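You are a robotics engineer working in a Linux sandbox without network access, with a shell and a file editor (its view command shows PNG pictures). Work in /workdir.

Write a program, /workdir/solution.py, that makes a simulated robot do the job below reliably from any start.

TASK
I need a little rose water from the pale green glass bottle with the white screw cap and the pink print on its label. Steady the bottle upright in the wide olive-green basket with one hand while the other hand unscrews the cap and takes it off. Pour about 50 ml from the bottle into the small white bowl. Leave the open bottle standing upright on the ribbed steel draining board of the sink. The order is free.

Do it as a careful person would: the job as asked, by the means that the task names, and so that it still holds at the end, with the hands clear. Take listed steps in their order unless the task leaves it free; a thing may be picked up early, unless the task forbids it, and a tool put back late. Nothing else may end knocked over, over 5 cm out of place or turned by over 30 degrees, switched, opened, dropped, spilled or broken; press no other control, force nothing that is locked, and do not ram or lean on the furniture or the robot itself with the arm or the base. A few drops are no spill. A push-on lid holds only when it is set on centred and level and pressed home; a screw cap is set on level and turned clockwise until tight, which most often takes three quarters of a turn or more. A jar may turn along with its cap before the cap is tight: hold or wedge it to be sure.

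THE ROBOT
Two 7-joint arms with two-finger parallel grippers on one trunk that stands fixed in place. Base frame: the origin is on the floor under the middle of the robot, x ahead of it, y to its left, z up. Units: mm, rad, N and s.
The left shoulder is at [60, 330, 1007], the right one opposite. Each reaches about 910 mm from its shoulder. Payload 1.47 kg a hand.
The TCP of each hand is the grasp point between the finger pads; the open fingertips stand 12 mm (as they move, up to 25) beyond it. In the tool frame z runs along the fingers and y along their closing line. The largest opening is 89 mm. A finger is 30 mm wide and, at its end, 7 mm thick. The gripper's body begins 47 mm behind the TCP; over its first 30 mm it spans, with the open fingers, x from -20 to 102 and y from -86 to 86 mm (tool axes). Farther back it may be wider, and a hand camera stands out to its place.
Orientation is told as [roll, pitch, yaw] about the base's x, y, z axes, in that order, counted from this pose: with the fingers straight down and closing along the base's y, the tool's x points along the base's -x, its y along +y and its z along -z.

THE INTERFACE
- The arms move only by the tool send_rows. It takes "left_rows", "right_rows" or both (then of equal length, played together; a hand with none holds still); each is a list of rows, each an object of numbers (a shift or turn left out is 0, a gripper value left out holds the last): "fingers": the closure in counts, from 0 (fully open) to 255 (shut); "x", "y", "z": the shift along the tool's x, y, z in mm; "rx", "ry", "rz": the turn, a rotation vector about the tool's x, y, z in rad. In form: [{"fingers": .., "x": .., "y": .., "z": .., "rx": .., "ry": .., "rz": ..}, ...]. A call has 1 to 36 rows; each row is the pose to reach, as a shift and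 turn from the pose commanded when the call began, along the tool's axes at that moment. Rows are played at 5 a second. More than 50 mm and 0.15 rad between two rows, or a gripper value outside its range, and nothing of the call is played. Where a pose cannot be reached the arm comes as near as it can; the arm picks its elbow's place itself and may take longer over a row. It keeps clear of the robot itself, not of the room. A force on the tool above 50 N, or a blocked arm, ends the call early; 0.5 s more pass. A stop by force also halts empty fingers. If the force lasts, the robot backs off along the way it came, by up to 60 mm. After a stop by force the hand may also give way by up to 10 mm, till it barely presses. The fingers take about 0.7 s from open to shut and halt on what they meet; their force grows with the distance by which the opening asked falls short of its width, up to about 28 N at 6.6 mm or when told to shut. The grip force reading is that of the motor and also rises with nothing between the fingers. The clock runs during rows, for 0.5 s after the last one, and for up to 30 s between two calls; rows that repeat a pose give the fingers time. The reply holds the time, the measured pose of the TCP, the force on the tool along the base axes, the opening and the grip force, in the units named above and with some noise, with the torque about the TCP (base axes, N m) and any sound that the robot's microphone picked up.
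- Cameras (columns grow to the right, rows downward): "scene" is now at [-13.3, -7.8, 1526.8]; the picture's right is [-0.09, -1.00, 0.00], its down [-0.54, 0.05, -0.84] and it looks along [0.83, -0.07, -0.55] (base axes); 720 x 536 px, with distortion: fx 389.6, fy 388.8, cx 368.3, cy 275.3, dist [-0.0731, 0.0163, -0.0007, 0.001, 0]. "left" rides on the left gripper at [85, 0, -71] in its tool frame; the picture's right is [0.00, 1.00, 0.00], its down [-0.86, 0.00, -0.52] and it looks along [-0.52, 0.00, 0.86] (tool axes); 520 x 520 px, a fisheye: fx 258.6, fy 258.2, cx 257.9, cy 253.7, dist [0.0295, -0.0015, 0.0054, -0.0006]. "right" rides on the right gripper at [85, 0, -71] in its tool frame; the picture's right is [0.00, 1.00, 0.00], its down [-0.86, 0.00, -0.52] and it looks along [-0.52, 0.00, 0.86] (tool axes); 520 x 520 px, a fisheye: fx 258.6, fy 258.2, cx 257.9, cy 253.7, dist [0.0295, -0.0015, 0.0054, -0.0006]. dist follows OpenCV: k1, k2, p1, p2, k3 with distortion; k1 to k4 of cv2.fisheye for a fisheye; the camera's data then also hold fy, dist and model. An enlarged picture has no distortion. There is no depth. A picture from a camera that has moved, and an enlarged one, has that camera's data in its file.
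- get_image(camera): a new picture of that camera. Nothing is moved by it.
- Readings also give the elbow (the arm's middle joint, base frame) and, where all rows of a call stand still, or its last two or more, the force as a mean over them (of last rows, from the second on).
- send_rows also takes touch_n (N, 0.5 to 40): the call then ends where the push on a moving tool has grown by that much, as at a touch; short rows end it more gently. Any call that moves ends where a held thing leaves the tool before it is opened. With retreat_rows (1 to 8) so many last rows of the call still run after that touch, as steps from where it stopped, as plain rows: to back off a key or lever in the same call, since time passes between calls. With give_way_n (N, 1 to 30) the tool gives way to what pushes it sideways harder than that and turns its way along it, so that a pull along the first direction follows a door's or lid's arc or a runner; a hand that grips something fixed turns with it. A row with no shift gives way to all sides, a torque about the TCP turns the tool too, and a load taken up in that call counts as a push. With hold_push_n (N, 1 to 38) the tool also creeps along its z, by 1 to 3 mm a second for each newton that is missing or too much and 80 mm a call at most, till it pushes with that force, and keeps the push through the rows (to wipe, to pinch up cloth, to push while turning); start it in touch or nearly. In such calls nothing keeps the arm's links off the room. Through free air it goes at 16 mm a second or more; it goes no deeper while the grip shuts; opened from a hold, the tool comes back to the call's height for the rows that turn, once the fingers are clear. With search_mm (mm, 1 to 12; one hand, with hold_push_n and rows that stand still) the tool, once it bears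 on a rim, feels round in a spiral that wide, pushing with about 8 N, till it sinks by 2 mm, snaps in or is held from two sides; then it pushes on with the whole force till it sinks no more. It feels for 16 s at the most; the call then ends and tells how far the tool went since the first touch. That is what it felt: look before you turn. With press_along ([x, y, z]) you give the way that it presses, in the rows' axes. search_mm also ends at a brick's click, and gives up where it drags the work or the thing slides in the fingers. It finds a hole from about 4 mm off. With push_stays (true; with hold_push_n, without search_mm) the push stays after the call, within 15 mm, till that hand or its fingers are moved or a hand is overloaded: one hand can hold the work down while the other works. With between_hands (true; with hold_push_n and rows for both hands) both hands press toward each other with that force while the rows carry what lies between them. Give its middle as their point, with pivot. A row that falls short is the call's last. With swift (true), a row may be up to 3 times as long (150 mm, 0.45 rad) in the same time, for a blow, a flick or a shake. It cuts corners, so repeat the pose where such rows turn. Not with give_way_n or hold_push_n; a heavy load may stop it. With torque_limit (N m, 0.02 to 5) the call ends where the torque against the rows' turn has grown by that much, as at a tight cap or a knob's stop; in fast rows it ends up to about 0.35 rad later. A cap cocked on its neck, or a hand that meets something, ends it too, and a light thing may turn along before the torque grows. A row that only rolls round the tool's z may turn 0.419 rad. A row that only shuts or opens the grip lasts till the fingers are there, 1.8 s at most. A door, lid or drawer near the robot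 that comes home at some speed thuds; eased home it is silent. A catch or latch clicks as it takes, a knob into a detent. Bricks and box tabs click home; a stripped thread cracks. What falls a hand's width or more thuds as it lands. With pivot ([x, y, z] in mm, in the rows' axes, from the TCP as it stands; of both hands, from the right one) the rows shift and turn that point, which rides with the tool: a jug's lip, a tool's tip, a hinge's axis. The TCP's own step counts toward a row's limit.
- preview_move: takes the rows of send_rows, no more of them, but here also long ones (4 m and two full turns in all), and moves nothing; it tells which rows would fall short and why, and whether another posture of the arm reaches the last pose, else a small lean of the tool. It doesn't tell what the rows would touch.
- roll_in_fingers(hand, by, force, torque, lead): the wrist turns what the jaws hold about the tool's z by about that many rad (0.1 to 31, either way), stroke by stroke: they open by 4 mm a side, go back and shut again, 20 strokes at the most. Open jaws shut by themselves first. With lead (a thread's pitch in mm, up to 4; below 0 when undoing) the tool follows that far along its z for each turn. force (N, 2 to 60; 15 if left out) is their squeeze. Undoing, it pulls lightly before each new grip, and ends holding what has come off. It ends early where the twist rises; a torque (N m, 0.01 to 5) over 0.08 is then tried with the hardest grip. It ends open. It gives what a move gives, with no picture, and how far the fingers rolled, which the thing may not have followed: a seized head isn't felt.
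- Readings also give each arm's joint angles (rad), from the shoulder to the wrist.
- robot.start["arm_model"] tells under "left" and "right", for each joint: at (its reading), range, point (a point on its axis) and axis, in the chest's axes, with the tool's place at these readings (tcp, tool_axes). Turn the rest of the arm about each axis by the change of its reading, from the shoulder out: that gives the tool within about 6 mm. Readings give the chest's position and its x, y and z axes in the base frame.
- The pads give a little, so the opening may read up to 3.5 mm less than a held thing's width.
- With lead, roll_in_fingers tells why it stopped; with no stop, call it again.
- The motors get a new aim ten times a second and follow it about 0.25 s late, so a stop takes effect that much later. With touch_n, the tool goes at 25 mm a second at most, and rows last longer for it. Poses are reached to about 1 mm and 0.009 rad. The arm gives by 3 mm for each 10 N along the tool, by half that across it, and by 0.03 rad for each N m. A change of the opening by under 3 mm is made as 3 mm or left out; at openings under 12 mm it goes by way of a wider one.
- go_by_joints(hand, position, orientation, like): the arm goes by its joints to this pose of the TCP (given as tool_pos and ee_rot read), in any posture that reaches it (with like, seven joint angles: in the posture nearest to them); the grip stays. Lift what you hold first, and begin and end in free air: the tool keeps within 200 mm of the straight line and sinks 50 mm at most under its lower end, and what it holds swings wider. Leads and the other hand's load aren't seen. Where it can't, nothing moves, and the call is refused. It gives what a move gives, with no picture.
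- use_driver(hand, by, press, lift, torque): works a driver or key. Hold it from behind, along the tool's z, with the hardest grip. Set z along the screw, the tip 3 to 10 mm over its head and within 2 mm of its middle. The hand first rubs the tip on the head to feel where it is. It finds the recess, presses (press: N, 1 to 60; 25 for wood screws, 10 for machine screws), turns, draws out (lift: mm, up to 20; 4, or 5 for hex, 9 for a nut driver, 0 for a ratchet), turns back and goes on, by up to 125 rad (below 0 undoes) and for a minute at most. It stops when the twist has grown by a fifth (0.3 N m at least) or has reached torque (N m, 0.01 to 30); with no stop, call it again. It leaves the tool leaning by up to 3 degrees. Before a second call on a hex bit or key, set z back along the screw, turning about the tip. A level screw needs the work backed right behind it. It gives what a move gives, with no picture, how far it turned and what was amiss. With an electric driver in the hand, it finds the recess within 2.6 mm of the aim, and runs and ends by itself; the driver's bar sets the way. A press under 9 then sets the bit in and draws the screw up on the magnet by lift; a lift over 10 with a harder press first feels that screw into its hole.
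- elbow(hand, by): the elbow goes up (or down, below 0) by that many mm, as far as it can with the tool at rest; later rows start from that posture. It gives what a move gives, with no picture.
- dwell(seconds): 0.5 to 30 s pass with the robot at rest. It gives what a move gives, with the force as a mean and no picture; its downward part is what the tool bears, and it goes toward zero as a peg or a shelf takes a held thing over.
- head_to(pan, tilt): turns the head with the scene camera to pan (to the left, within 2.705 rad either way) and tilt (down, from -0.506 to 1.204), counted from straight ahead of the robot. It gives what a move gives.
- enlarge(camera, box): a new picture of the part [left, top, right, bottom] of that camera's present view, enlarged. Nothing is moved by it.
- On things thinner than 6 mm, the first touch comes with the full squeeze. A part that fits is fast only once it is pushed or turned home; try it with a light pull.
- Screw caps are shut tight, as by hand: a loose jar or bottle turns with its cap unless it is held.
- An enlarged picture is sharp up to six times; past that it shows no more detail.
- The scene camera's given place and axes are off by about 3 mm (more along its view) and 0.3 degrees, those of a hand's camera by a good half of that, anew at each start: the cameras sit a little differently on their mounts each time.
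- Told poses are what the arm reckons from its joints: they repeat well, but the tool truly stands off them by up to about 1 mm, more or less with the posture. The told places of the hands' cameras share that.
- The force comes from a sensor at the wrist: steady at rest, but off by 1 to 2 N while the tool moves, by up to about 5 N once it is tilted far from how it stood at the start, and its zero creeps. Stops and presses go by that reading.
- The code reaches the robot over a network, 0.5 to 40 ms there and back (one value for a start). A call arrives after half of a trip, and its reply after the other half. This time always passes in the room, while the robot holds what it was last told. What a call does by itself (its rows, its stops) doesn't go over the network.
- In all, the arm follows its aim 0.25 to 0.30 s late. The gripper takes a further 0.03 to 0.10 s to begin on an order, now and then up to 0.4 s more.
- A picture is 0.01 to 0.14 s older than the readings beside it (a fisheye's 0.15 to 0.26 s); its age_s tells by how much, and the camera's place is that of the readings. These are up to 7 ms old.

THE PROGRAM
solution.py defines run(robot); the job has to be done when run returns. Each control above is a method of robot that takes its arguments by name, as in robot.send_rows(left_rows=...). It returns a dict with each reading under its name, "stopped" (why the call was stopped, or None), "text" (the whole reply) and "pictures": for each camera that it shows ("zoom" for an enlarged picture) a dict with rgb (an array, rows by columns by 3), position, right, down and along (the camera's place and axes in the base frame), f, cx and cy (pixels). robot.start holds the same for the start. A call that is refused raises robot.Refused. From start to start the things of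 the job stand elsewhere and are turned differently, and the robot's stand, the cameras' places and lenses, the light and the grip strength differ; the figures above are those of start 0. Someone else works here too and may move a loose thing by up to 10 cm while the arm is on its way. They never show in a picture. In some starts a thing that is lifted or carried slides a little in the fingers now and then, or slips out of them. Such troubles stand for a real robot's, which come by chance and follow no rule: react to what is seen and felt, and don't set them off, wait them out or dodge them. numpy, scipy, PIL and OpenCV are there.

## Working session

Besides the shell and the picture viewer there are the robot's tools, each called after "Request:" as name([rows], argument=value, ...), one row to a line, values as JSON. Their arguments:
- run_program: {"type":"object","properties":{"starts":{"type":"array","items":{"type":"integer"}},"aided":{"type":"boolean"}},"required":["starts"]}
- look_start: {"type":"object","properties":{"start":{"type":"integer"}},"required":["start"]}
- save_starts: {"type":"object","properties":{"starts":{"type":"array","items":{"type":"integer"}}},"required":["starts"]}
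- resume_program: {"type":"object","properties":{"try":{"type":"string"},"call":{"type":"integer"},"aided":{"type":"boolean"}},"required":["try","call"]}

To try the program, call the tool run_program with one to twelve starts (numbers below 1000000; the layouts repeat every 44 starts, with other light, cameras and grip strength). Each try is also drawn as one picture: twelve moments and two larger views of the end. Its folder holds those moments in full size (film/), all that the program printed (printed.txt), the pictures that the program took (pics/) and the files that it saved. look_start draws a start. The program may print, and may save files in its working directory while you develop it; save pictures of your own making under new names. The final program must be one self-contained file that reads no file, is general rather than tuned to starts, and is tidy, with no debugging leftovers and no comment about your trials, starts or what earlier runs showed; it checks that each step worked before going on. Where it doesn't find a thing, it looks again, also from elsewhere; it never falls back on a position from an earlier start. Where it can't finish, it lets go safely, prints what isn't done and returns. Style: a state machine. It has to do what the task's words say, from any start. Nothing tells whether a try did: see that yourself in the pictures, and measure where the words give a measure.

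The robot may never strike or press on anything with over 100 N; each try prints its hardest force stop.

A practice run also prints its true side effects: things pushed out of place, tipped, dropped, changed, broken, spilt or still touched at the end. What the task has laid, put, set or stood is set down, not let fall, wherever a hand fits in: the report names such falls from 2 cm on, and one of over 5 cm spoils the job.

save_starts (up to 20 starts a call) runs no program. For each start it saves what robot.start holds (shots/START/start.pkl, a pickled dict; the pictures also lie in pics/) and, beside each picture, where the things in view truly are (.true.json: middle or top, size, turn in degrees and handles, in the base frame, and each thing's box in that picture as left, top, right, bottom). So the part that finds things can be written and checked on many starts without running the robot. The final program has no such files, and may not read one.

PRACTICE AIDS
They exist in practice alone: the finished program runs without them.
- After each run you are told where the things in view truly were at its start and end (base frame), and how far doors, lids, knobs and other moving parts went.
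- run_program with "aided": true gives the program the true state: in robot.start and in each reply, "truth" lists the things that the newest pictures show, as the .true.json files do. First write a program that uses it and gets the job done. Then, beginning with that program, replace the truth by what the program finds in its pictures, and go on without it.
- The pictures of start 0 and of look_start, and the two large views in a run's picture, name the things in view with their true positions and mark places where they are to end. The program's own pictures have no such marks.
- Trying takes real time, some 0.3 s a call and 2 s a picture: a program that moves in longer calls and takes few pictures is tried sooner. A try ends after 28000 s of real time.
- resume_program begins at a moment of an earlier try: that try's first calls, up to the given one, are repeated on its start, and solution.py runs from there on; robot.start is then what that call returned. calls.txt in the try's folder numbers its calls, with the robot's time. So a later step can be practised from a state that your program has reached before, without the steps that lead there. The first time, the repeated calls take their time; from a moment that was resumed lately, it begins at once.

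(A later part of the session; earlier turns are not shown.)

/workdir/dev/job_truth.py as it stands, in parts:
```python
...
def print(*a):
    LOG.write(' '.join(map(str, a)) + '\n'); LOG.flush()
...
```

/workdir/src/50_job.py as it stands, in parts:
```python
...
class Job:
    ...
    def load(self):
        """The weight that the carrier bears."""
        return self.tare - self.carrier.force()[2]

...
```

```bash
cd /workdir; python3 - <<'EOF'
import pickle,numpy as np
for r,idx in (('020_start8',(75,80,84,87,88)),('020_start25',(54,59,60))):
    H=pickle.load(open('runs/%s/H.pkl'%r,'rb'))
    for i in idx:
        e=H[i]['r']; print(i,e['left_tool_pos'],e['left_ee_rot'],e['left_joint angles'],e['left_elbow'],{k:v for k,v in e.items() if not k.startswith(('left_','right_','chest','head','time_s')) and v})
import glob
for r in sorted(glob.glob('runs/020*')):
    H=pickle.load(open(r+'/H.pkl','rb'))
    print(r)
    for i,e in enumerate(H):
        x={k:v for k,v in e['r'].items() if not k.startswith(('left_','right_','chest','head','time_s','stop')) and v}
        if x: print('  ',i,e['tag'],str(x)[:250])
EOF
```

```text
75 [747.7, -53.2, 1133.3] [0.0, 1.295, 2.489] [0.058, 0.604, 0.656, 1.543, 0.323, -0.215, -0.663] [258.1, 286.2, 1225.0] {"left joints allow a turn about the tool's z of": [4.189, -4.712]}
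80 [801.7, 185.5, 1136.2] [0.049, 1.29, 2.073] [-0.709, 1.077, 1.375, 1.203, 0.086, 0.724, -1.208] [293.0, 462.1, 1136.8] {"left joints allow a turn about the tool's z of": [2.269, -4.538]}
84 [800.3, 186.6, 1089.6] [1.402, 0.487, -2.993] [-0.569, 1.201, 1.232, 0.925, 0.342, 1.059, -0.445] [322.0, 439.0, 1097.0] {"left joints allow a turn about the tool's z of": [2.967, -3.665]}
87 [805.0, 186.7, 1091.8] [1.367, 0.468, -3.074] [-0.346, 1.293, 1.18, 0.489, 0.265, 1.325, -0.356] [347.1, 382.0, 1068.0] {'left hand out of reach, approached as far as the arm can': 'row 3 (row 3: the arm is stretched; short by 3.0 mm and 0.052 rad)', "left joints allow a turn about the tool's z of": [2.793, -3.491]}
88 [803.6, 185.2, 1089.8] [1.361, 0.464, -3.086] [-0.286, 1.321, 1.175, 0.372, 0.246, 1.386, -0.34] [350.9, 365.0, 1060.0] {'left hand out of reach, approached as far as the arm can': 'row 2 (row 2: the arm is stretched; short by 5.0 mm and 0.07 rad)', "left joints allow a turn about the tool's z of": [2.793, -3.491]}
54 [812.6, -8.4, 1136.6] [0.016, 1.295, 2.592] [0.141, 0.707, 0.482, 1.302, 0.367, -0.112, -0.668] [280.0, 274.0, 1199.0] {"left joints allow a turn about the tool's z of": [3.665, -4.363]}
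59 [607.6, 221.4, 1144.5] [0.038, 1.286, 2.323] [-1.611, 0.92, 1.915, 2.307, 0.129, 0.14, -1.019] [99.9, 554.1, 1199.0] {"left joints allow a turn about the tool's z of": [2.967, -4.887]}
60 [603.5, 222.9, 1133.6] [-0.002, 1.318, 2.285] [-1.606, 0.976, 1.897, 2.354, 0.112, 0.087, -1.061] [101.1, 564.7, 1185.0] {"left joints allow a turn about the tool's z of": [2.967, -4.887]}
runs/020_start1
   10 grasp {"left joints allow a turn about the tool's z of": [3.84, -6.109]}
   13 grasp {"left joints allow a turn about the tool's z of": [5.934, -6.109]}
   16 grasp {"left joints allow a turn about the tool's z of": [5.934, -6.283]}
   18 grasp {"left joints allow a turn about the tool's z of": [4.189, -5.236]}
   19 grasp {"left joints allow a turn about the tool's z of": [4.189, -5.236]}
   20 unscrew {"right joints allow a turn about the tool's z of": [5.061, -2.269]}
   23 unscrew {"right joints allow a turn about the tool's z of": [2.793, -4.014]}
   24 unscrew {"right joints allow a turn about the tool's z of": [2.618, -4.014]}
   25 unscrew {"right joints allow a turn about the tool's z of": [2.618, -4.014]}
   26 unscrew {"right joints allow a turn about the tool's z of": [4.363, -1.745]}
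   27 unscrew {"right joints allow a turn about the tool's z of": [4.363, -1.745]}
   28 unscrew {"right joints allow a turn about the tool's z of": [4.363, -1.745]}
   29 unscrew {"right joints allow a turn about the tool's z of": [2.618, -4.014]}
   30 unscrew {"right joints allow a turn about the tool's z of": [2.618, -4.014]}
   31 unscrew {"right joints allow a turn about the tool's z of": [4.363, -1.745]}
   32 unscrew {"right joints allow a turn about the tool's z of": [4.363, -1.745]}
   33 unscrew {"right joints allow a turn about the tool's z of": [4.363, -1.745]}
   34 unscrew {"right joints allow a turn about the tool's z of": [2.618, -4.014]}
   35 unscrew {"right joints allow a turn about the tool's z of": [2.618, -4.014]}
   36 unscrew {"right joints allow a turn about the tool's z of": [4.363, -1.745]}
   37 unscrew {"right joints allow a turn about the tool's z of": [4.363, -1.745]}
   38 unscrew {"right joints allow a turn about the tool's z of": [4.363, -1.745]}
   39 unscrew {"right joints allow a turn about the tool's z of": [2.618, -4.014]}
   40 unscrew {"right joints allow a turn about the tool's z of": [2.618, -4.014]}
   41 unscrew {"right joints allow a turn about the tool's z of": [4.363, -1.745]}
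   42 unscrew {"right joints allow a turn about the tool's z of": [4.189, -1.745]}
   43 unscrew {"right joints allow a turn about the tool's z of": [4.189, -1.745]}
   44 lay_cap {"right joints allow a turn about the tool's z of": [4.712, -2.094]}
   45 lay_cap {"right joints allow a turn about the tool's z of": [4.887, -2.094]}
   46 lay_cap {"right joints allow a turn about the tool's z of": [4.887, -2.094]}
   47 lay_cap {"right joints allow a turn about the tool's z of": [4.189, -1.745]}
   48 lift {"right joints allow a turn about the tool's z of": [5.061, -2.269]}
   49 lift {"left joints allow a turn about the tool's z of": [3.316, -4.014]}
   54 aim {"left joints allow a turn about the tool's z of": [2.094, -4.538]}
   55 aim {"right joints allow a turn about the tool's z of": [4.189, -1.92]}
   58 tip {"left joints allow a turn about the tool's z of": [2.793, -3.665]}
   61 tip {"left joints allow a turn about the tool's z of": [3.142, -3.665]}
   66 tip {"left joints allow a turn about the tool's z of": [3.142, -3.665]}
   70 pour {"left joints allow a turn about the tool's z of": [3.142, -3.665]}
   72 pour {"left joints allow a turn about the tool's z of": [3.316, -3.665]}
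   74 pour {"left joints allow a turn about the tool's z of": [3.316, -3.665]}
   76 pour {"left joints allow a turn about the tool's z of": [3.316, -3.491]}
   78 pour {"left joints allow a turn about the tool's z of": [3.316, -3.491]}
   80 pour {"left joints allow a turn about the tool's z of": [3.316, -3.491]}
   82 pour {"left joints allow a turn about the tool's z of": [3.316, -3.491]}
   84 pour {"left joints allow a turn about the tool's z of": [3.316, -3.491]}
   86 pour {"left joints allow a turn about the tool's z of": [3.316, -3.491]}
   88 pour {"left joints allow a turn about the tool's z of": [3.316, -3.491]}
   90 pour {"left joints allow a turn about the tool's z of": [3.316, -3.491]}
   92 pour {"left joints allow a turn about the tool's z of": [3.316, -3.491]}
   94 pour {"left joints allow a turn about the tool's z of": [3.316, -3.491]}
   96 pour {"left joints allow a turn about the tool's z of": [3.316, -3.491]}
   98 pour {"left joints allow a turn about the tool's z of": [3.316, -3.491]}
   100 pour {"left joints allow a turn about the tool's z of": [3.316, -3.491]}
   102 pour {"left joints allow a turn about the tool's z of": [3.316, -3.491]}
   104 pour {"left joints allow a turn about the tool's z of": [3.316, -3.491]}
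   106 pour {"left joints allow a turn about the tool's z of": [3.316, -3.491]}
   108 pour {"left joints allow a turn about the tool's z of": [3.316, -3.491]}
   110 pour {"left joints allow a turn about the tool's z of": [3.316, -3.491]}
   112 pour {"left joints allow a turn about the tool's z of": [3.316, -3.491]}
   114 pour {"left joints allow a turn about the tool's z of": [3.142, -3.665]}
   117 tip_back {"left joints allow a turn about the tool's z of": [2.269, -4.712]}
   118 tip_back {"right joints allow a turn about the tool's z of": [5.061, -2.269]}
   123 to_basket {"left joints allow a turn about the tool's z of": [3.491, -4.189]}
   126 to_basket {"left joints allow a turn about the tool's z of": [3.491, -4.189]}
   127 to_basket {"left joints allow a turn about the tool's z of": [4.189, -5.061]}
   128 to_basket {"left joints allow a turn about the tool's z of": [5.061, -5.934]}
   131 release {"left joints allow a turn about the tool's z of": [5.061, -5.934]}
   132 release {"left joints allow a turn about the tool's z of": [4.014, -5.934]}
   133 grasp {"right joints allow a turn about the tool's z of": [4.887, -2.269]}
   136 grasp {"right joints allow a turn about the tool's z of": [5.411, -2.094]}
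   139 grasp {"right joints allow a turn about the tool's z of": [6.283, -2.094]}
   141 grasp {"right joints allow a turn about the tool's z of": [6.283, -2.094]}
   142 grasp {"right joints allow a turn about the tool's z of": [6.283, -2.094]}
   143 lift {"left joints allow a turn about the tool's z of": [4.014, -5.934]}
   144 lift {"right joints allow a turn about the tool's z of": [6.283, -2.443]}
   151 to_board {"right joints allow a turn about the tool's z of": [5.236, -2.269]}
   154 to_board {"right joints allow a turn about the tool's z of": [5.236, -2.269]}
   155 to_board {"right joints allow a turn about the tool's z of": [5.76, -2.094]}
   156 to_board {"right joints allow a turn about the tool's z of": [5.76, -1.92]}
   159 release {"right joints allow a turn about the tool's z of": [5.76, -1.92]}
   160 release {"right joints allow a turn about the tool's z of": [5.236, -2.094]}
runs/020_start10
   10 grasp {"left joints allow a turn about the tool's z of": [3.84, -5.934]}
   13 grasp {"left joints allow a turn about the tool's z of": [5.934, -6.109]}
   16 grasp {"left joints allow a turn about the tool's z of": [5.934, -6.283]}
   18 grasp {"left joints allow a turn about the tool's z of": [5.934, -6.283]}
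   19 grasp {"left joints allow a turn about the tool's z of": [5.934, -6.283]}
   20 unscrew {"right joints allow a turn about the tool's z of": [5.061, -2.269]}
   23 unscrew {"right joints allow a turn about the tool's z of": [2.793, -4.014]}
   24 unscrew {"right joints allow a turn about the tool's z of": [2.618, -3.491]}
   25 unscrew {"right joints allow a turn about the tool's z of": [2.618, -3.491]}
   26 unscrew {"right joints allow a turn about the tool's z of": [4.189, -1.745]}
   27 unscrew {"right joints allow a turn about the tool's z of": [4.189, -1.745]}
   28 unscrew {"right joints allow a turn about the tool's z of": [4.189, -1.745]}
   29 unscrew {"right joints allow a turn about the tool's z of": [2.618, -4.014]}
   30 unscrew {"right joints allow a turn about the tool's z of": [2.618, -4.014]}
   31 unscrew {"right joints allow a turn about the tool's z of": [4.189, -1.745]}
   32 unscrew {"right joints allow a turn about the tool's z of": [4.189, -1.745]}
   33 unscrew {"right joints allow a turn about the tool's z of": [4.189, -1.745]}
   34 unscrew {"right joints allow a turn about the tool's z of": [2.618, -4.014]}
   35 unscrew {"right joints allow a turn about the tool's z of": [2.618, -4.014]}
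   36 unscrew {"right joints allow a turn about the tool's z of": [4.189, -1.745]}
   37 unscrew {"right joints allow a turn about the tool's z of": [4.189, -1.745]}
   38 unscrew {"right joints allow a turn about the tool's z of": [4.189, -1.745]}
   39 unscrew {"right joints allow a turn about the tool's z of": [2.618, -4.014]}
   40 unscrew {"right joints allow a turn about the tool's z of": [2.618, -4.014]}
   41 unscrew {"right joints allow a turn about the tool's z of": [4.189, -1.745]}
   42 unscrew {"right joints allow a turn about the tool's z of": [4.189, -1.745]}
   43 unscrew {"right joints allow a turn about the tool's z of": [4.189, -1.92]}
   44 lay_cap {"right joints allow a turn about the tool's z of": [4.887, -2.094]}
   45 lay_cap {"right joints allow a turn about the tool's z of": [5.061, -2.094]}
   46 lay_cap {"right joints allow a turn about the tool's z of": [5.061, -2.094]}
   47 lay_cap {"right joints allow a turn about the tool's z of": [4.189, -1.92]}
   48 lift {"right joints allow a turn about the tool's z of": [5.061, -2.269]}
   49 lift {"left joints allow a turn about the tool's z of": [3.665, -4.189]}
   58 to_basket {"left joints allow a turn about the tool's z of": [3.665, -4.363]}
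   59 to_basket {"left joints allow a turn about the tool's z of": [5.76, -6.283]}
   60 to_basket {"left joints allow a turn about the tool's z of": [5.934, -6.283]}
   63 release {"left joints allow a turn about the tool's z of": [5.934, -6.283]}
   64 release {"left joints allow a turn about the tool's z of": [4.014, -5.76]}
   67 grasp {"left joints allow a turn about the tool's z of": [5.934, -6.109]}
   70 grasp {"left joints allow a turn about the tool's z of": [5.934, -6.283]}
   72 grasp {"left joints allow a turn about the tool's z of": [5.934, -6.283]}
   73 grasp {"left joints allow a turn about the tool's z of": [5.934, -6.283]}
   74 lift {"right joints allow a turn about the tool's z of": [4.887, -2.269]}
   75 lift {"left joints allow a turn about the tool's z of": [3.84, -4.363]}
   80 aim {"left joints allow a turn about the tool's z of": [2.793, -4.712]}
   81 aim {"right joints allow a turn about the tool's z of": [4.189, -1.92]}
   84 tip {"left joints allow a turn about the tool's z of": [3.491, -4.014]}
   86 tip {"left joints allow a turn about the tool's z of": [3.665, -4.014]}
   91 tip {"left joints allow a turn about the tool's z of": [3.665, -4.014]}
   95 pour {"left joints allow a turn about the tool's z of": [3.665, -3.84]}
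   97 pour {"left joints allow a turn about the tool's z of": [3.665, -3.84]}
   99 pour {"left joints allow a turn about the tool's z of": [3.665, -3.84]}
   101 pour {"left joints allow a turn about the tool's z of": [3.665, -3.84]}
   103 pour {"left joints allow a turn about the tool's z of": [3.665, -3.84]}
   105 pour {"left joints allow a turn about the tool's z of": [3.665, -3.84]}
   107 pour {"left joints allow a turn about the tool's z of": [3.665, -3.84]}
   109 pour {"left joints allow a turn about the tool's z of": [3.665, -3.84]}
   111 pour {"left joints allow a turn about the tool's z of": [3.665, -3.84]}
   113 pour {"left joints allow a turn about the tool's z of": [3.665, -3.84]}
   115 pour {"left joints allow a turn about the tool's z of": [3.665, -3.84]}
   117 pour {"left joints allow a turn about the tool's z of": [3.665, -3.84]}
   119 pour {"left joints allow a turn about the tool's z of": [3.665, -3.84]}
   121 pour {"left joints allow a turn about the tool's z of": [3.665, -3.84]}
   123 pour {"left joints allow a turn about the tool's z of": [3.665, -3.84]}
   125 pour {"left joints allow a turn about the tool's z of": [3.665, -3.84]}
   127 pour {"left joints allow a turn about the tool's z of": [3.665, -3.84]}
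   129 pour {"left joints allow a turn about the tool's z of": [3.84, -3.665]}
   131 pour {"left joints allow a turn about the tool's z of": [3.84, -3.665]}
   133 pour {"left joints allow a turn about the tool's z of": [3.84, -3.665]}
   135 pour {"left joints allow a turn about the tool's z of": [3.84, -3.665]}
   137 pour {"left joints allow a turn about the tool's z of": [3.84, -3.665]}
   139 pour {"left joints allow a turn about the tool's z of": [3.84, -3.665]}
   141 pour {"left joints allow a turn about the tool's z of": [3.84, -3.665]}
   143 pour {"left joints allow a turn about the tool's z of": [3.84, -3.665]}
   145 pour {"left joints allow a turn about the tool's z of": [3.665, -4.014]}
   148 tip_back {"left joints allow a turn about the tool's z of": [2.793, -4.712]}
   149 tip_back {"right joints allow a turn about the tool's z of": [4.887, -2.269]}
   154 to_basket {"left joints allow a turn about the tool's z of": [3.84, -4.538]}
   157 to_basket {"left joints allow a turn about the tool's z of": [3.665, -4.363]}
   158 to_basket {"left joints allow a turn about the tool's z of": [5.934, -6.283]}
   159 to_basket {"left joints allow a turn about the tool's z of": [5.934, -6.283]}
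< truncated lines 174-859 >
...  19 grasp {"left joints allow a turn about the tool's z of": [5.934, -6.283]}
   20 unscrew {"right joints allow a turn about the tool's z of": [5.061, -2.269]}
   23 unscrew {"right joints allow a turn about the tool's z of": [2.793, -3.316]}
   24 unscrew {"right joints allow a turn about the tool's z of": [2.793, -3.316]}
   25 unscrew {"right joints allow a turn about the tool's z of": [2.793, -3.316]}
   26 unscrew {"right joints allow a turn about the tool's z of": [4.189, -1.92]}
   27 unscrew {"right joints allow a turn about the tool's z of": [4.189, -1.92]}
   28 unscrew {"right joints allow a turn about the tool's z of": [4.189, -1.92]}
   29 unscrew {"right joints allow a turn about the tool's z of": [2.793, -3.316]}
   30 unscrew {"right joints allow a turn about the tool's z of": [2.793, -3.316]}
   31 unscrew {"right joints allow a turn about the tool's z of": [4.189, -1.92]}
   32 unscrew {"right joints allow a turn about the tool's z of": [4.189, -1.92]}
   33 unscrew {"right joints allow a turn about the tool's z of": [4.189, -1.92]}
   34 unscrew {"right joints allow a turn about the tool's z of": [2.793, -3.491]}
   35 unscrew {"right joints allow a turn about the tool's z of": [2.793, -3.491]}
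   36 unscrew {"right joints allow a turn about the tool's z of": [4.189, -1.92]}
   37 unscrew {"right joints allow a turn about the tool's z of": [4.189, -1.92]}
   38 unscrew {"right joints allow a turn about the tool's z of": [4.189, -1.92]}
   39 unscrew {"right joints allow a turn about the tool's z of": [2.793, -3.491]}
   40 unscrew {"right joints allow a turn about the tool's z of": [2.793, -3.491]}
   41 unscrew {"right joints allow a turn about the tool's z of": [4.189, -1.92]}
   42 unscrew {"right joints allow a turn about the tool's z of": [4.189, -1.92]}
   43 unscrew {"right joints allow a turn about the tool's z of": [4.189, -1.92]}
   44 unscrew {"right joints allow a turn about the tool's z of": [2.793, -3.491]}
   45 unscrew {"right joints allow a turn about the tool's z of": [2.793, -3.491]}
   46 unscrew {"right joints allow a turn about the tool's z of": [4.189, -1.92]}
   47 unscrew {"right joints allow a turn about the tool's z of": [4.014, -1.92]}
   48 unscrew {"right joints allow a turn about the tool's z of": [4.014, -1.92]}
   49 lay_cap {"right joints allow a turn about the tool's z of": [4.887, -2.269]}
   50 lay_cap {"right joints allow a turn about the tool's z of": [6.283, -2.269]}
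   51 lay_cap {"right joints allow a turn about the tool's z of": [6.283, -2.269]}
   52 lay_cap {"right joints allow a turn about the tool's z of": [4.014, -1.92]}
   53 lift {"right joints allow a turn about the tool's z of": [5.061, -2.269]}
   54 lift {"left joints allow a turn about the tool's z of": [3.665, -4.363]}
   59 aim {"left joints allow a turn about the tool's z of": [2.967, -4.887]}
   60 aim {"left joints allow a turn about the tool's z of": [2.967, -4.887]}
   63 aim {"left joints allow a turn about the tool's z of": [3.84, -4.538]}
   66 aim {"left joints allow a turn about the tool's z of": [3.84, -4.538]}
   67 aim {"left joints allow a turn about the tool's z of": [5.934, -6.283]}
   68 aim {"left joints allow a turn about the tool's z of": [5.934, -6.283]}
   71 aim {"left joints allow a turn about the tool's z of": [5.934, -6.283]}
   72 aim {"left joints allow a turn about the tool's z of": [3.84, -5.76]}
runs/020_start28
   10 grasp {"left joints allow a turn about the tool's z of": [3.84, -5.585]}
   13 grasp {"left joints allow a turn about the tool's z of": [3.491, -6.109]}
   16 grasp {"left joints allow a turn about the tool's z of": [5.934, -6.109]}
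   18 grasp {"left joints allow a turn about the tool's z of": [5.934, -6.283]}
   19 grasp {"left joints allow a turn about the tool's z of": [5.934, -6.283]}
   20 unscrew {"right joints allow a turn about the tool's z of": [4.887, -2.269]}
   23 unscrew {"right joints allow a turn about the tool's z of": [2.793, -4.189]}
   24 unscrew {"right joints allow a turn about the tool's z of": [2.793, -4.189]}
   25 unscrew {"right joints allow a turn about the tool's z of": [2.793, -4.189]}
   26 unscrew {"right joints allow a turn about the tool's z of": [4.363, -1.745]}
   27 unscrew {"right joints allow a turn about the tool's z of": [4.363, -1.745]}
   28 unscrew {"right joints allow a turn about the tool's z of": [4.363, -1.745]}
   29 unscrew {"right joints allow a turn about the tool's z of": [2.793, -4.189]}
   30 unscrew {"right joints allow a turn about the tool's z of": [2.793, -4.189]}
   31 unscrew {"right joints allow a turn about the tool's z of": [4.363, -1.745]}
   32 unscrew {"right joints allow a turn about the tool's z of": [4.363, -1.745]}
   33 unscrew {"right joints allow a turn about the tool's z of": [4.363, -1.745]}
   34 unscrew {"right joints allow a turn about the tool's z of": [2.793, -4.189]}
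   35 unscrew {"right joints allow a turn about the tool's z of": [2.793, -4.189]}
   36 unscrew {"right joints allow a turn about the tool's z of": [4.363, -1.745]}
   37 unscrew {"right joints allow a turn about the tool's z of": [4.363, -1.745]}
   38 unscrew {"right joints allow a turn about the tool's z of": [4.363, -1.745]}
   39 unscrew {"right joints allow a turn about the tool's z of": [2.793, -4.189]}
   40 unscrew {"right joints allow a turn about the tool's z of": [2.793, -4.189]}
   41 unscrew {"right joints allow a turn about the tool's z of": [4.363, -1.745]}
   42 unscrew {"right joints allow a turn about the tool's z of": [4.363, -1.745]}
   43 unscrew {"right joints allow a turn about the tool's z of": [4.189, -1.745]}
   44 lay_cap {"right joints allow a turn about the tool's z of": [5.061, -2.094]}
   45 lay_cap {"right joints allow a turn about the tool's z of": [6.283, -2.094]}
   46 lay_cap {"right joints allow a turn about the tool's z of": [6.283, -2.094]}
   47 lay_cap {"right joints allow a turn about the tool's z of": [4.189, -1.745]}
   48 lift {"right joints allow a turn about the tool's z of": [4.887, -2.269]}
   49 lift {"left joints allow a turn about the tool's z of": [3.84, -4.538]}
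   54 aim {"left joints allow a turn about the tool's z of": [2.269, -4.538]}
   55 aim {"right joints allow a turn about the tool's z of": [4.014, -1.92]}
   58 tip {"left joints allow a turn about the tool's z of": [2.793, -3.665]}
   61 tip {"left joints allow a turn about the tool's z of": [3.142, -3.491]}
   66 tip {"left joints allow a turn about the tool's z of": [3.142, -3.491]}
   70 pour {"left joints allow a turn about the tool's z of": [3.142, -3.491]}
   72 pour {"left joints allow a turn about the tool's z of": [3.142, -3.491]}
   74 pour {"left joints allow a turn about the tool's z of": [3.142, -3.491]}
   76 pour {"left joints allow a turn about the tool's z of": [3.142, -3.491]}
   78 pour {"left joints allow a turn about the tool's z of": [3.142, -3.491]}
   80 pour {"left joints allow a turn about the tool's z of": [3.142, -3.316]}
   82 pour {"left joints allow a turn about the tool's z of": [3.142, -3.316]}
   84 pour {"left joints allow a turn about the tool's z of": [3.142, -3.316]}
   86 pour {"left joints allow a turn about the tool's z of": [3.142, -3.316]}
   88 pour {"left joints allow a turn about the tool's z of": [3.142, -3.316]}
   90 pour {"left joints allow a turn about the tool's z of": [3.142, -3.316]}
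   92 pour {"left joints allow a turn about the tool's z of": [3.142, -3.316]}
   94 pour {"left joints allow a turn about the tool's z of": [3.142, -3.316]}
   96 pour {"left joints allow a turn about the tool's z of": [3.142, -3.316]}
   98 pour {"left joints allow a turn about the tool's z of": [3.142, -3.316]}
   100 pour {"left joints allow a turn about the tool's z of": [3.142, -3.316]}
   102 pour {"left joints allow a turn about the tool's z of": [3.142, -3.316]}
   104 pour {"left joints allow a turn about the tool's z of": [3.142, -3.316]}
   106 pour {"left joints allow a turn about the tool's z of": [3.142, -3.316]}
   108 pour {"left joints allow a turn about the tool's z of": [3.142, -3.491]}
   111 pour {"left joints allow a turn about the tool's z of": [3.142, -3.316]}
   113 pour {"left joints allow a turn about the tool's z of": [3.142, -3.316]}
   115 pour {"left joints allow a turn about the tool's z of": [3.142, -3.491]}
   118 pour {"left joints allow a turn about the tool's z of": [3.142, -3.316]}
   120 pour {"left joints allow a turn about the tool's z of": [3.142, -3.316]}
   122 pour {"left joints allow a turn about the tool's z of": [3.142, -3.316]}
   124 pour {"left joints allow a turn about the tool's z of": [3.142, -3.491]}
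   127 pour {"left joints allow a turn about the tool's z of": [3.142, -3.316]}
   129 pour {"left joints allow a turn about the tool's z of": [3.142, -3.316]}
   131 pour {"left joints allow a turn about the tool's z of": [3.142, -3.491]}
   134 tip_back {"left joints allow a turn about the tool's z of": [2.094, -4.538]}
   135 tip_back {"right joints allow a turn about the tool's z of": [4.887, -2.269]}
   140 to_basket {"left joints allow a turn about the tool's z of": [3.665, -4.189]}
   143 to_basket {"left joints allow a turn about the tool's z of": [3.665, -4.189]}
   144 to_basket {"left joints allow a turn about the tool's z of": [5.934, -6.283]}
   145 to_basket {"left joints allow a turn about the tool's z of": [5.934, -6.283]}
   148 release {"left joints allow a turn about the tool's z of": [5.934, -6.283]}
   149 release {"left joints allow a turn about the tool's z of": [4.014, -5.585]}
   150 grasp {"right joints allow a turn about the tool's z of": [4.887, -2.269]}
   153 grasp {"right joints allow a turn about the tool's z of": [5.411, -2.094]}
   156 grasp {"right joints allow a turn about the tool's z of": [5.76, -2.094]}
   158 grasp {"right joints allow a turn about the tool's z of": [6.283, -2.094]}
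   159 grasp {"right joints allow a turn about the tool's z of": [6.283, -2.094]}
   160 lift {"left joints allow a turn about the tool's z of": [4.014, -5.585]}
   161 lift {"right joints allow a turn about the tool's z of": [6.283, -2.443]}
   168 to_board {"right joints allow a turn about the tool's z of": [5.411, -2.269]}
   171 to_board {"right joints allow a turn about the tool's z of": [5.411, -2.269]}
   172 to_board {"right joints allow a turn about the tool's z of": [5.76, -2.094]}
   173 to_board {"right joints allow a turn about the tool's z of": [5.934, -2.094]}
   176 release {"right joints allow a turn about the tool's z of": [5.934, -2.094]}
   177 release {"right joints allow a turn about the tool's z of": [5.411, -2.094]}
runs/020_start8
   10 grasp {"left joints allow a turn about the tool's z of": [3.84, -5.585]}
   13 grasp {"left joints allow a turn about the tool's z of": [3.491, -6.109]}
   16 grasp {"left joints allow a turn about the tool's z of": [5.934, -6.109]}
   18 grasp {"left joints allow a turn about the tool's z of": [5.934, -6.283]}
   19 grasp {"left joints allow a turn about the tool's z of": [5.934, -6.283]}
   20 unscrew {"right joints allow a turn about the tool's z of": [4.887, -2.269]}
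   23 unscrew {"right joints allow a turn about the tool's z of": [2.793, -4.189]}
   24 unscrew {"right joints allow a turn about the tool's z of": [2.793, -4.189]}
   25 unscrew {"right joints allow a turn about the tool's z of": [2.793, -4.189]}
   26 unscrew {"right joints allow a turn about the tool's z of": [4.363, -1.745]}
   27 unscrew {"right joints allow a turn about the tool's z of": [4.363, -1.745]}
   28 unscrew {"right joints allow a turn about the tool's z of": [4.363, -1.745]}
   29 unscrew {"right joints allow a turn about the tool's z of": [2.793, -4.189]}
   30 unscrew {"right joints allow a turn about the tool's z of": [2.793, -4.189]}
   31 unscrew {"right joints allow a turn about the tool's z of": [4.363, -1.745]}
   32 unscrew {"right joints allow a turn about the tool's z of": [4.363, -1.745]}
   33 unscrew {"right joints allow a turn about the tool's z of": [4.363, -1.745]}
   34 unscrew {"right joints allow a turn about the tool's z of": [2.793, -4.189]}
   35 unscrew {"right joints allow a turn about the tool's z of": [2.793, -4.189]}
   36 unscrew {"right joints allow a turn about the tool's z of": [4.363, -1.745]}
   37 unscrew {"right joints allow a turn about the tool's z of": [4.363, -1.745]}
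   38 unscrew {"right joints allow a turn about the tool's z of": [4.363, -1.745]}
   39 unscrew {"right joints allow a turn about the tool's z of": [2.793, -4.189]}
   40 unscrew {"right joints allow a turn about the tool's z of": [2.793, -4.189]}
   41 unscrew {"right joints allow a turn about the tool's z of": [4.363, -1.745]}
   42 unscrew {"right joints allow a turn about the tool's z of": [4.363, -1.745]}
   43 unscrew {"right joints allow a turn about the tool's z of": [4.189, -1.745]}
   44 lay_cap {"right joints allow a turn about the tool's z of": [5.061, -2.094]}
   45 lay_cap {"right joints allow a turn about the tool's z of": [6.283, -2.094]}
   46 lay_cap {"right joints allow a turn about the tool's z of": [6.283, -2.094]}
   47 lay_cap {"right joints allow a turn about the tool's z of": [4.189, -1.745]}
   48 lift {"right joints allow a turn about the tool's z of": [4.887, -2.269]}
   49 lift {"left joints allow a turn about the tool's z of": [4.014, -4.538]}
   58 to_basket {"left joints allow a turn about the tool's z of": [4.014, -4.538]}
   59 to_basket {"left joints allow a turn about the tool's z of": [5.934, -6.283]}
   60 to_basket {"left joints allow a turn about the tool's z of": [5.934, -6.283]}
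   63 release {"left joints allow a turn about the tool's z of": [5.934, -6.283]}
   64 release {"left joints allow a turn about the tool's z of": [4.014, -5.585]}
   67 grasp {"left joints allow a turn about the tool's z of": [3.491, -6.109]}
   70 grasp {"left joints allow a turn about the tool's z of": [5.76, -6.109]}
   72 grasp {"left joints allow a turn about the tool's z of": [5.934, -6.283]}
   73 grasp {"left joints allow a turn about the tool's z of": [5.934, -6.283]}
   74 lift {"right joints allow a turn about the tool's z of": [4.887, -2.269]}
   75 lift {"left joints allow a turn about the tool's z of": [4.189, -4.712]}
   80 aim {"left joints allow a turn about the tool's z of": [2.269, -4.538]}
   81 aim {"right joints allow a turn about the tool's z of": [4.189, -1.92]}
   84 tip {"left joints allow a turn about the tool's z of": [2.967, -3.665]}
   87 tip {'left hand out of reach, approached as far as the arm can': 'row 3 (row 3: the arm is stretched; short by 3.0 mm and 0.052 rad)', "left joints allow a turn about the tool's z of": [2.793, -3.491]}
   88 tip {'left hand out of reach, approached as far as the arm can': 'row 2 (row 2: the arm is stretched; short by 5.0 mm and 0.07 rad)', "left joints allow a turn about the tool's z of": [2.793, -3.491]}
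```

```bash
cd /workdir; grep -v 'grip right\|gauge\|find' runs/020_start11/log.txt | cut -c1-170 | sed -n '9,200p'
```

```text
  49.7    feel right True left to go [0.0, -0.2, 13.6] F [0.8, -0.6, -0.2] [-0.3, -1.0, -1.7]
  58.7    feel right True left to go [-0.1, -0.3, 13.5] F [-0.4, -0.5, 0.2] [-0.5, -0.7, -1.8]
  68.2    feel right False left to go [0.0, 0.8, 1.3] F [-0.4, 0.0, 0.1] [-0.4, -0.2, 0.2]
  69.2 STATE lay_cap call 44
  77.6    feel right True left to go [-0.4, 0.2, -11.3] F [0.0, -0.6, 0.2] [-0.5, -0.5, 1.1]
  81.2 STATE lift call 48
  86.9    held 052_lift_right_z grip at 113.1 tilt 0.2 q 0.56 foot z 1023 err ([1.0, 0.0, 0.0], 0) load 10.5
  86.9 STATE aim call 54
  95.3 STATE tip call 58
  99.7    held 060_tip_right grip at 110.4 tilt 60.7 q 0.62 foot z 1037 err ([3.0, -2.0, 1.0], 61) load 11.4
 103.3    held 063_tip_right_z grip at 111.7 tilt 79.5 q 0.37 foot z 979 err ([3.0, -3.0, 1.0], 79) load 11.5
 105.8 STATE pour call 66
 127.8 STATE tip_back call 116
 135.7 STATE to_basket call 118
 135.7    held 122_to_basket_right_z grip at 119.6 tilt 0.9 q 0.55 foot z 1019 err ([0.0, -2.0, -0.0], 1) load 10.9
 140.3    held 125_to_basket_right_z grip at 119.3 tilt 0.7 q 0.52 foot z 1024 err ([0.0, -0.0, -0.0], 0) load 9.8
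 148.3    feel left False left to go [-0.7, -2.5, -0.8] F [0.3, -1.8, -9.8] [0.2, -2.0, -9.7]
 150.8    feel left True left to go [-0.4, -1.8, -20.4] F [0.2, -2.0, -9.7] [0.5, -1.8, -6.2]
 150.8    held 130_to_basket_right_z grip at 119.6 tilt 0.2 q 0.49 foot z 894 err ([-0.0, 0.0, -0.0], 0) load 6.2
 150.8 STATE release call 130
 153.1    grip left 0 w 88.8 F [0.5, -1.8, -6.2] [0.1, -1.9, -0.6] [743.4, -105.0, 1011.7]
 156.6 STATE grasp call 132
 166.2    feel right False left to go [0.1, 0.3, 0.6] F [-0.2, -1.1, 0.5] [0.0, -0.8, 0.4]
 167.6 STATE lift call 142
 170.7    held 146_lift_left_z grip at 151.1 tilt 0.4 q 0.56 foot z 985 err ([-1.0, -2.0, -0.0], 0) load 9.2
 170.7 STATE to_basket call 146
 170.7    held 150_to_basket_left_z grip at 151.4 tilt 0.4 q 0.58 foot z 985 err ([-1.0, -2.0, -0.0], 0) load 9.2
 170.7    held 152_to_basket_left_z grip at 151.4 tilt 0.4 q 0.59 foot z 985 err ([-1.0, -2.0, -0.0], 0) load 9.2
 177.6    feel right False left to go [0.1, 0.2, 0.7] F [0.1, -0.8, -8.8] [0.2, -1.2, -8.9]
 180.0    feel right True left to go [-0.2, -0.6, -19.1] F [0.2, -1.2, -8.9] [-0.2, -0.7, -6.0]
 180.0    held 157_to_basket_left_z grip at 151.8 tilt 1.1 q 0.48 foot z 893 err ([1.0, -1.0, -1.0], 1) load 6.4
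 180.0 STATE release call 157
 185.0 STATE grasp call 159
 193.8    feel right False left to go [-0.6, -0.5, -0.7] F [0.1, -1.0, 0.7] [-0.2, -0.8, 0.5]
 195.5 STATE lift call 168
 198.1    STOP call 170 stopped in row 7 (right hand): the held thing left the tool; the commanded pose is now the measured 
 198.1 STATE release call 170
 201.8 STATE grasp call 172
 210.7    feel right False left to go [-0.0, -0.7, -0.5] F [0.0, -1.0, 0.7] [-0.2, -0.8, 0.8]
 212.3 STATE lift call 181
 215.4    held 185_lift_left_z grip at 113.7 tilt 0.3 q 0.57 foot z 1022 err ([0.0, -1.0, -0.0], 0) load 9.8
 215.4 STATE to_board call 187
 215.4    held 189_to_board_left_z grip at 113.7 tilt 0.3 q 0.58 foot z 1022 err ([0.0, -1.0, -0.0], 0) load 9.8
 220.0    held 192_to_board_left_z grip at 113.7 tilt 1.3 q 0.63 foot z 1022 err ([-1.0, -2.0, -1.0], 1) load 9.7
 227.3    feel right False left to go [-0.7, 0.3, 1.2] F [0.0, -1.0, -8.8] [-0.1, -0.9, -8.5]
 229.5    feel right True left to go [-0.1, -0.3, -20.1] F [-0.1, -0.9, -8.5] [0.5, -0.9, -6.6]
 229.5    held 197_to_board_left_z grip at 114.4 tilt 1.4 q 0.58 foot z 889 err ([-1.0, -1.0, -2.0], 1) load 7.4
 232.1    feel right False left to go [-0.2, 0.3, 0.5] F [0.1, -1.0, -9.0] [-0.1, -0.9, -8.6]
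 234.4    feel right True left to go [0.2, -0.6, -19.4] F [-0.1, -0.9, -8.6] [0.4, -0.9, -6.3]
 234.4    held 202_to_board_left_z grip at 114.4 tilt 1.2 q 0.58 foot z 889 err ([-1.0, -1.0, -1.0], 1) load 7.1
 237.1    feel right False left to go [-0.3, 0.4, 0.5] F [0.2, -0.8, -8.5] [-0.1, -1.1, -8.7]
 239.4    feel right True left to go [-0.6, -0.4, -19.5] F [-0.1, -1.1, -8.7] [0.4, -0.8, -6.1]
 241.5 STATE to_board call 206
 241.5    held 208_to_board_left_z grip at 119.0 tilt 6.0 q 0.59 foot z 1019 err ([-1.0, -1.0, 0.0], 6) load 9.6
 243.8    held 211_to_board_left_z grip at 118.7 tilt 2.3 q 0.48 foot z 1023 err ([-0.0, -1.0, -0.0], 2) load 9.5
 251.0    feel right False left to go [-0.2, -0.3, 0.7] F [-0.1, -1.2, -8.5] [0.0, -1.0, -8.7]
 253.2    feel right True left to go [-0.0, 0.5, -20.2] F [0.0, -1.0, -8.7] [0.0, -0.6, -5.7]
 253.2    held 216_to_board_left_z grip at 119.0 tilt 1.1 q 0.54 foot z 890 err ([-0.0, -1.0, -0.0], 1) load 6.5
 255.9    feel right False left to go [0.3, 0.6, 0.8] F [0.1, -0.7, -8.6] [0.1, -0.9, -8.6]
 258.1    feel right True left to go [0.0, 0.1, -19.9] F [0.1, -0.9, -8.6] [-0.1, -0.9, -5.7]
 258.1    held 221_to_board_left_z grip at 118.7 tilt 1.2 q 0.54 foot z 890 err ([-1.0, -1.0, 0.0], 1) load 6.5
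 260.3    feel right False left to go [0.1, 0.7, 0.3] F [0.4, -0.4, -8.2] [0.1, -0.8, -8.6]
 262.5    feel right True left to go [-0.1, 0.3, -20.6] F [0.1, -0.8, -8.6] [0.5, -0.8, -6.8]
 264.6 STATE to_board call 225
 264.6    held 227_to_board_left_z grip at 118.7 tilt 1.1 q 0.50 foot z 1023 err ([-1.0, -0.0, -0.0], 2) load 9.4
 268.5    held 230_to_board_left_z grip at 119.4 tilt 1.9 q 0.55 foot z 1023 err ([-1.0, -0.0, -0.0], 2) load 9.6
 276.5    feel right False left to go [0.3, 0.0, 0.3] F [-0.2, -0.8, -8.7] [-0.3, -0.9, -8.6]
 278.9    feel right True left to go [0.7, -0.2, -20.0] F [-0.3, -0.9, -8.6] [0.1, -0.8, -5.1]
 278.9    held 235_to_board_left_z grip at 120.0 tilt 1.6 q 0.53 foot z 889 err ([-1.0, -1.0, -2.0], 1) load 5.9
 278.9 STATE release call 235
 283.5 STATE check call 237
 283.5 END State.DONE 55.009529710014355
```

```bash
cd /workdir; cat > dev/pl.py <<'EOF'
import sys,re
for r in sys.argv[1:]:
    L=[l.split() for l in open(r+'/log.txt') if ' gauge ' in l]
    print(r[-11:],' '.join('%s/%s/%s'%(l[4],round(float(l[2])),l[6]) for l in L if float(l[4])>85 or float(l[2])>0 or l is L[0]), 'lip',L[-3][-3:] if len(L)>2 else '')
EOF
python3 dev/pl.py runs/020_start{28,11,13,1,19,10,14,15,16,17}
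```

```text
020_start28 79.8/0/9.50 85.8/0/9.50 86.2/0/9.00 86.8/0/9.30 87.3/0/9.60 87.7/0/9.60 88.1/0/9.20 88.6/0/9.20 89.1/0/9.30 89.6/0/9.40 90.2/0/9.50 90.8/0/10.10 91.3/0/9.40 91.7/0/9.10 92.1/13/9.50 92.1/22/9.40 92.1/29/9.50 80.0/37/8.90 91.3/44/9.10 91.8/45/9.00 80.0/40/8.80 90.9/40/8.90 91.4/40/8.70 91.8/49/9.30 79.9/43/8.90 90.8/43/8.90 91.2/44/9.20 80.0/43/9.20 lip ['[-10.0,', '-3.0,', '107.0]']
020_start11 79.7/0/11.10 85.9/0/11.20 86.2/0/11.30 86.6/0/11.00 87.1/0/11.10 87.6/0/11.10 88.3/0/11.20 88.7/0/11.10 89.3/0/11.10 89.6/0/11.20 90.0/8/11.10 90.0/12/11.30 90.0/15/11.20 90.0/22/11.00 90.0/29/11.20 90.0/33/11.00 90.0/28/11.10 90.0/33/10.90 90.9/36/11.20 91.3/44/11.00 79.6/55/11.20 lip ['[-9.0,', '-2.0,', '106.0]']
020_start13 79.2/0/11.10 85.3/0/10.80 85.8/0/11.00 86.3/0/11.00 86.9/0/10.80 87.4/0/10.90 88.0/0/11.20 88.4/0/10.90 88.9/0/10.80 89.4/0/10.90 89.9/0/10.80 90.4/0/10.80 90.9/10/10.70 90.9/21/10.60 90.9/28/10.50 79.5/37/10.40 90.1/37/10.70 90.6/37/10.60 91.1/46/10.60 79.6/44/10.40 90.0/44/10.60 90.5/44/10.60 79.6/45/10.40 89.1/45/10.70 89.9/45/10.60 79.4/45/10.40 lip ['[-9.0,', '-5.0,', '109.0]']
/020_start1 79.8/0/9.60 85.6/0/9.40 86.0/0/9.60 86.8/0/9.40 87.3/0/9.50 87.7/0/9.70 88.3/0/9.70 88.6/0/9.70 89.4/0/9.70 89.8/0/9.60 90.2/0/9.10 90.6/0/9.40 91.5/0/9.70 91.9/10/9.50 91.9/17/9.30 91.9/26/9.10 91.9/29/9.20 91.9/29/9.20 91.9/37/9.30 91.9/40/9.10 80.1/48/9.20 lip ['[-10.0,', '-3.0,', '105.0]']
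020_start19 79.2/0/9.20 85.6/0/9.20 85.9/0/9.30 86.5/0/9.30 86.9/0/9.20 87.5/0/9.00 87.8/0/9.30 88.4/0/9.40 88.9/0/9.40 89.4/0/9.30 89.9/0/9.30 90.3/0/9.30 91.1/0/9.70 91.4/0/9.30 91.8/0/9.30 92.6/3/9.50 93.0/15/9.30 93.0/26/9.30 93.0/30/9.30 79.1/44/8.60 92.2/44/9.10 92.5/51/8.90 79.0/46/8.60 lip ['[-7.0,', '-6.0,', '102.0]']
020_start10 79.4/0/9.90 85.1/0/9.90 85.8/0/9.70 86.3/0/9.70 86.8/0/9.70 87.8/0/9.50 87.6/0/9.60 88.1/0/9.90 88.8/0/9.50 89.2/0/9.70 89.9/0/9.80 90.5/0/9.90 90.6/0/9.80 91.2/0/9.80 91.8/0/9.40 92.5/0/9.50 92.6/14/9.60 92.6/21/9.60 92.6/25/9.50 92.6/30/9.40 92.6/33/9.50 92.6/35/9.50 92.6/39/9.40 79.5/48/9.40 lip ['[-8.0,', '-6.0,', '107.0]']
020_start14 79.2/0/9.70 85.1/0/10.20 85.6/0/9.70 86.5/0/9.70 86.8/0/9.70 87.1/0/9.70 87.8/0/9.70 88.2/0/10.10 88.6/0/10.00 89.1/0/10.10 89.7/0/9.90 90.1/0/10.00 90.5/0/9.70 91.0/6/9.60 91.8/14/9.80 91.8/24/9.80 91.8/30/9.60 79.3/40/9.30 90.7/40/9.30 91.2/48/9.40 79.2/41/9.40 90.3/41/9.30 90.7/49/9.60 79.4/42/9.50 89.9/42/9.40 90.2/42/9.50 90.5/42/9.40 91.4/42/9.40 91.6/51/9.50 79.3/47/9.20 lip ['[-9.0,', '-5.0,', '106.0]']
020_start15 79.3/0/10.20 85.3/0/10.10 85.8/0/10.00 86.3/0/9.30 86.9/0/10.20 87.4/0/10.10 88.1/0/10.50 88.2/0/10.10 89.0/0/10.10 89.5/0/10.20 90.2/0/10.50 90.3/0/10.50 90.8/6/10.00 91.3/14/10.10 91.3/24/10.20 91.3/28/10.10 91.3/30/10.00 91.3/33/10.00 91.3/38/9.90 91.3/44/10.00 79.4/50/9.50 lip ['[-10.0,', '-4.0,', '107.0]']
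020_start16 79.3/0/9.30 85.4/0/9.30 85.9/0/9.20 86.4/0/9.20 86.9/0/9.20 87.3/0/9.00 87.6/0/9.10 88.1/0/9.20 88.6/0/9.10 89.0/0/9.10 89.7/0/9.20 90.2/0/9.10 90.6/0/9.20 91.3/0/9.20 91.5/0/9.20 91.9/0/9.10 92.6/7/9.20 93.1/13/9.00 93.1/22/9.00 93.1/28/8.80 93.1/30/9.00 93.1/36/8.90 93.1/43/8.80 79.4/51/8.80 lip ['[-9.0,', '-5.0,', '107.0]']
020_start17 79.3/0/10.00 85.4/0/9.60 85.9/0/9.50 86.4/0/9.40 87.0/0/9.50 87.7/0/9.50 88.2/0/9.30 88.7/0/9.40 89.1/0/9.30 89.6/0/8.90 90.2/0/9.30 90.7/0/9.40 90.7/0/9.10 91.5/15/9.20 91.5/23/9.20 91.5/28/9.00 79.6/39/8.70 90.5/39/9.30 91.1/46/9.00 79.6/41/9.30 89.9/40/9.00 90.5/40/9.10 91.0/40/9.10 91.6/48/9.00 79.7/46/9.20 lip ['[-10.0,', '-2.0,', '108.0]']
```

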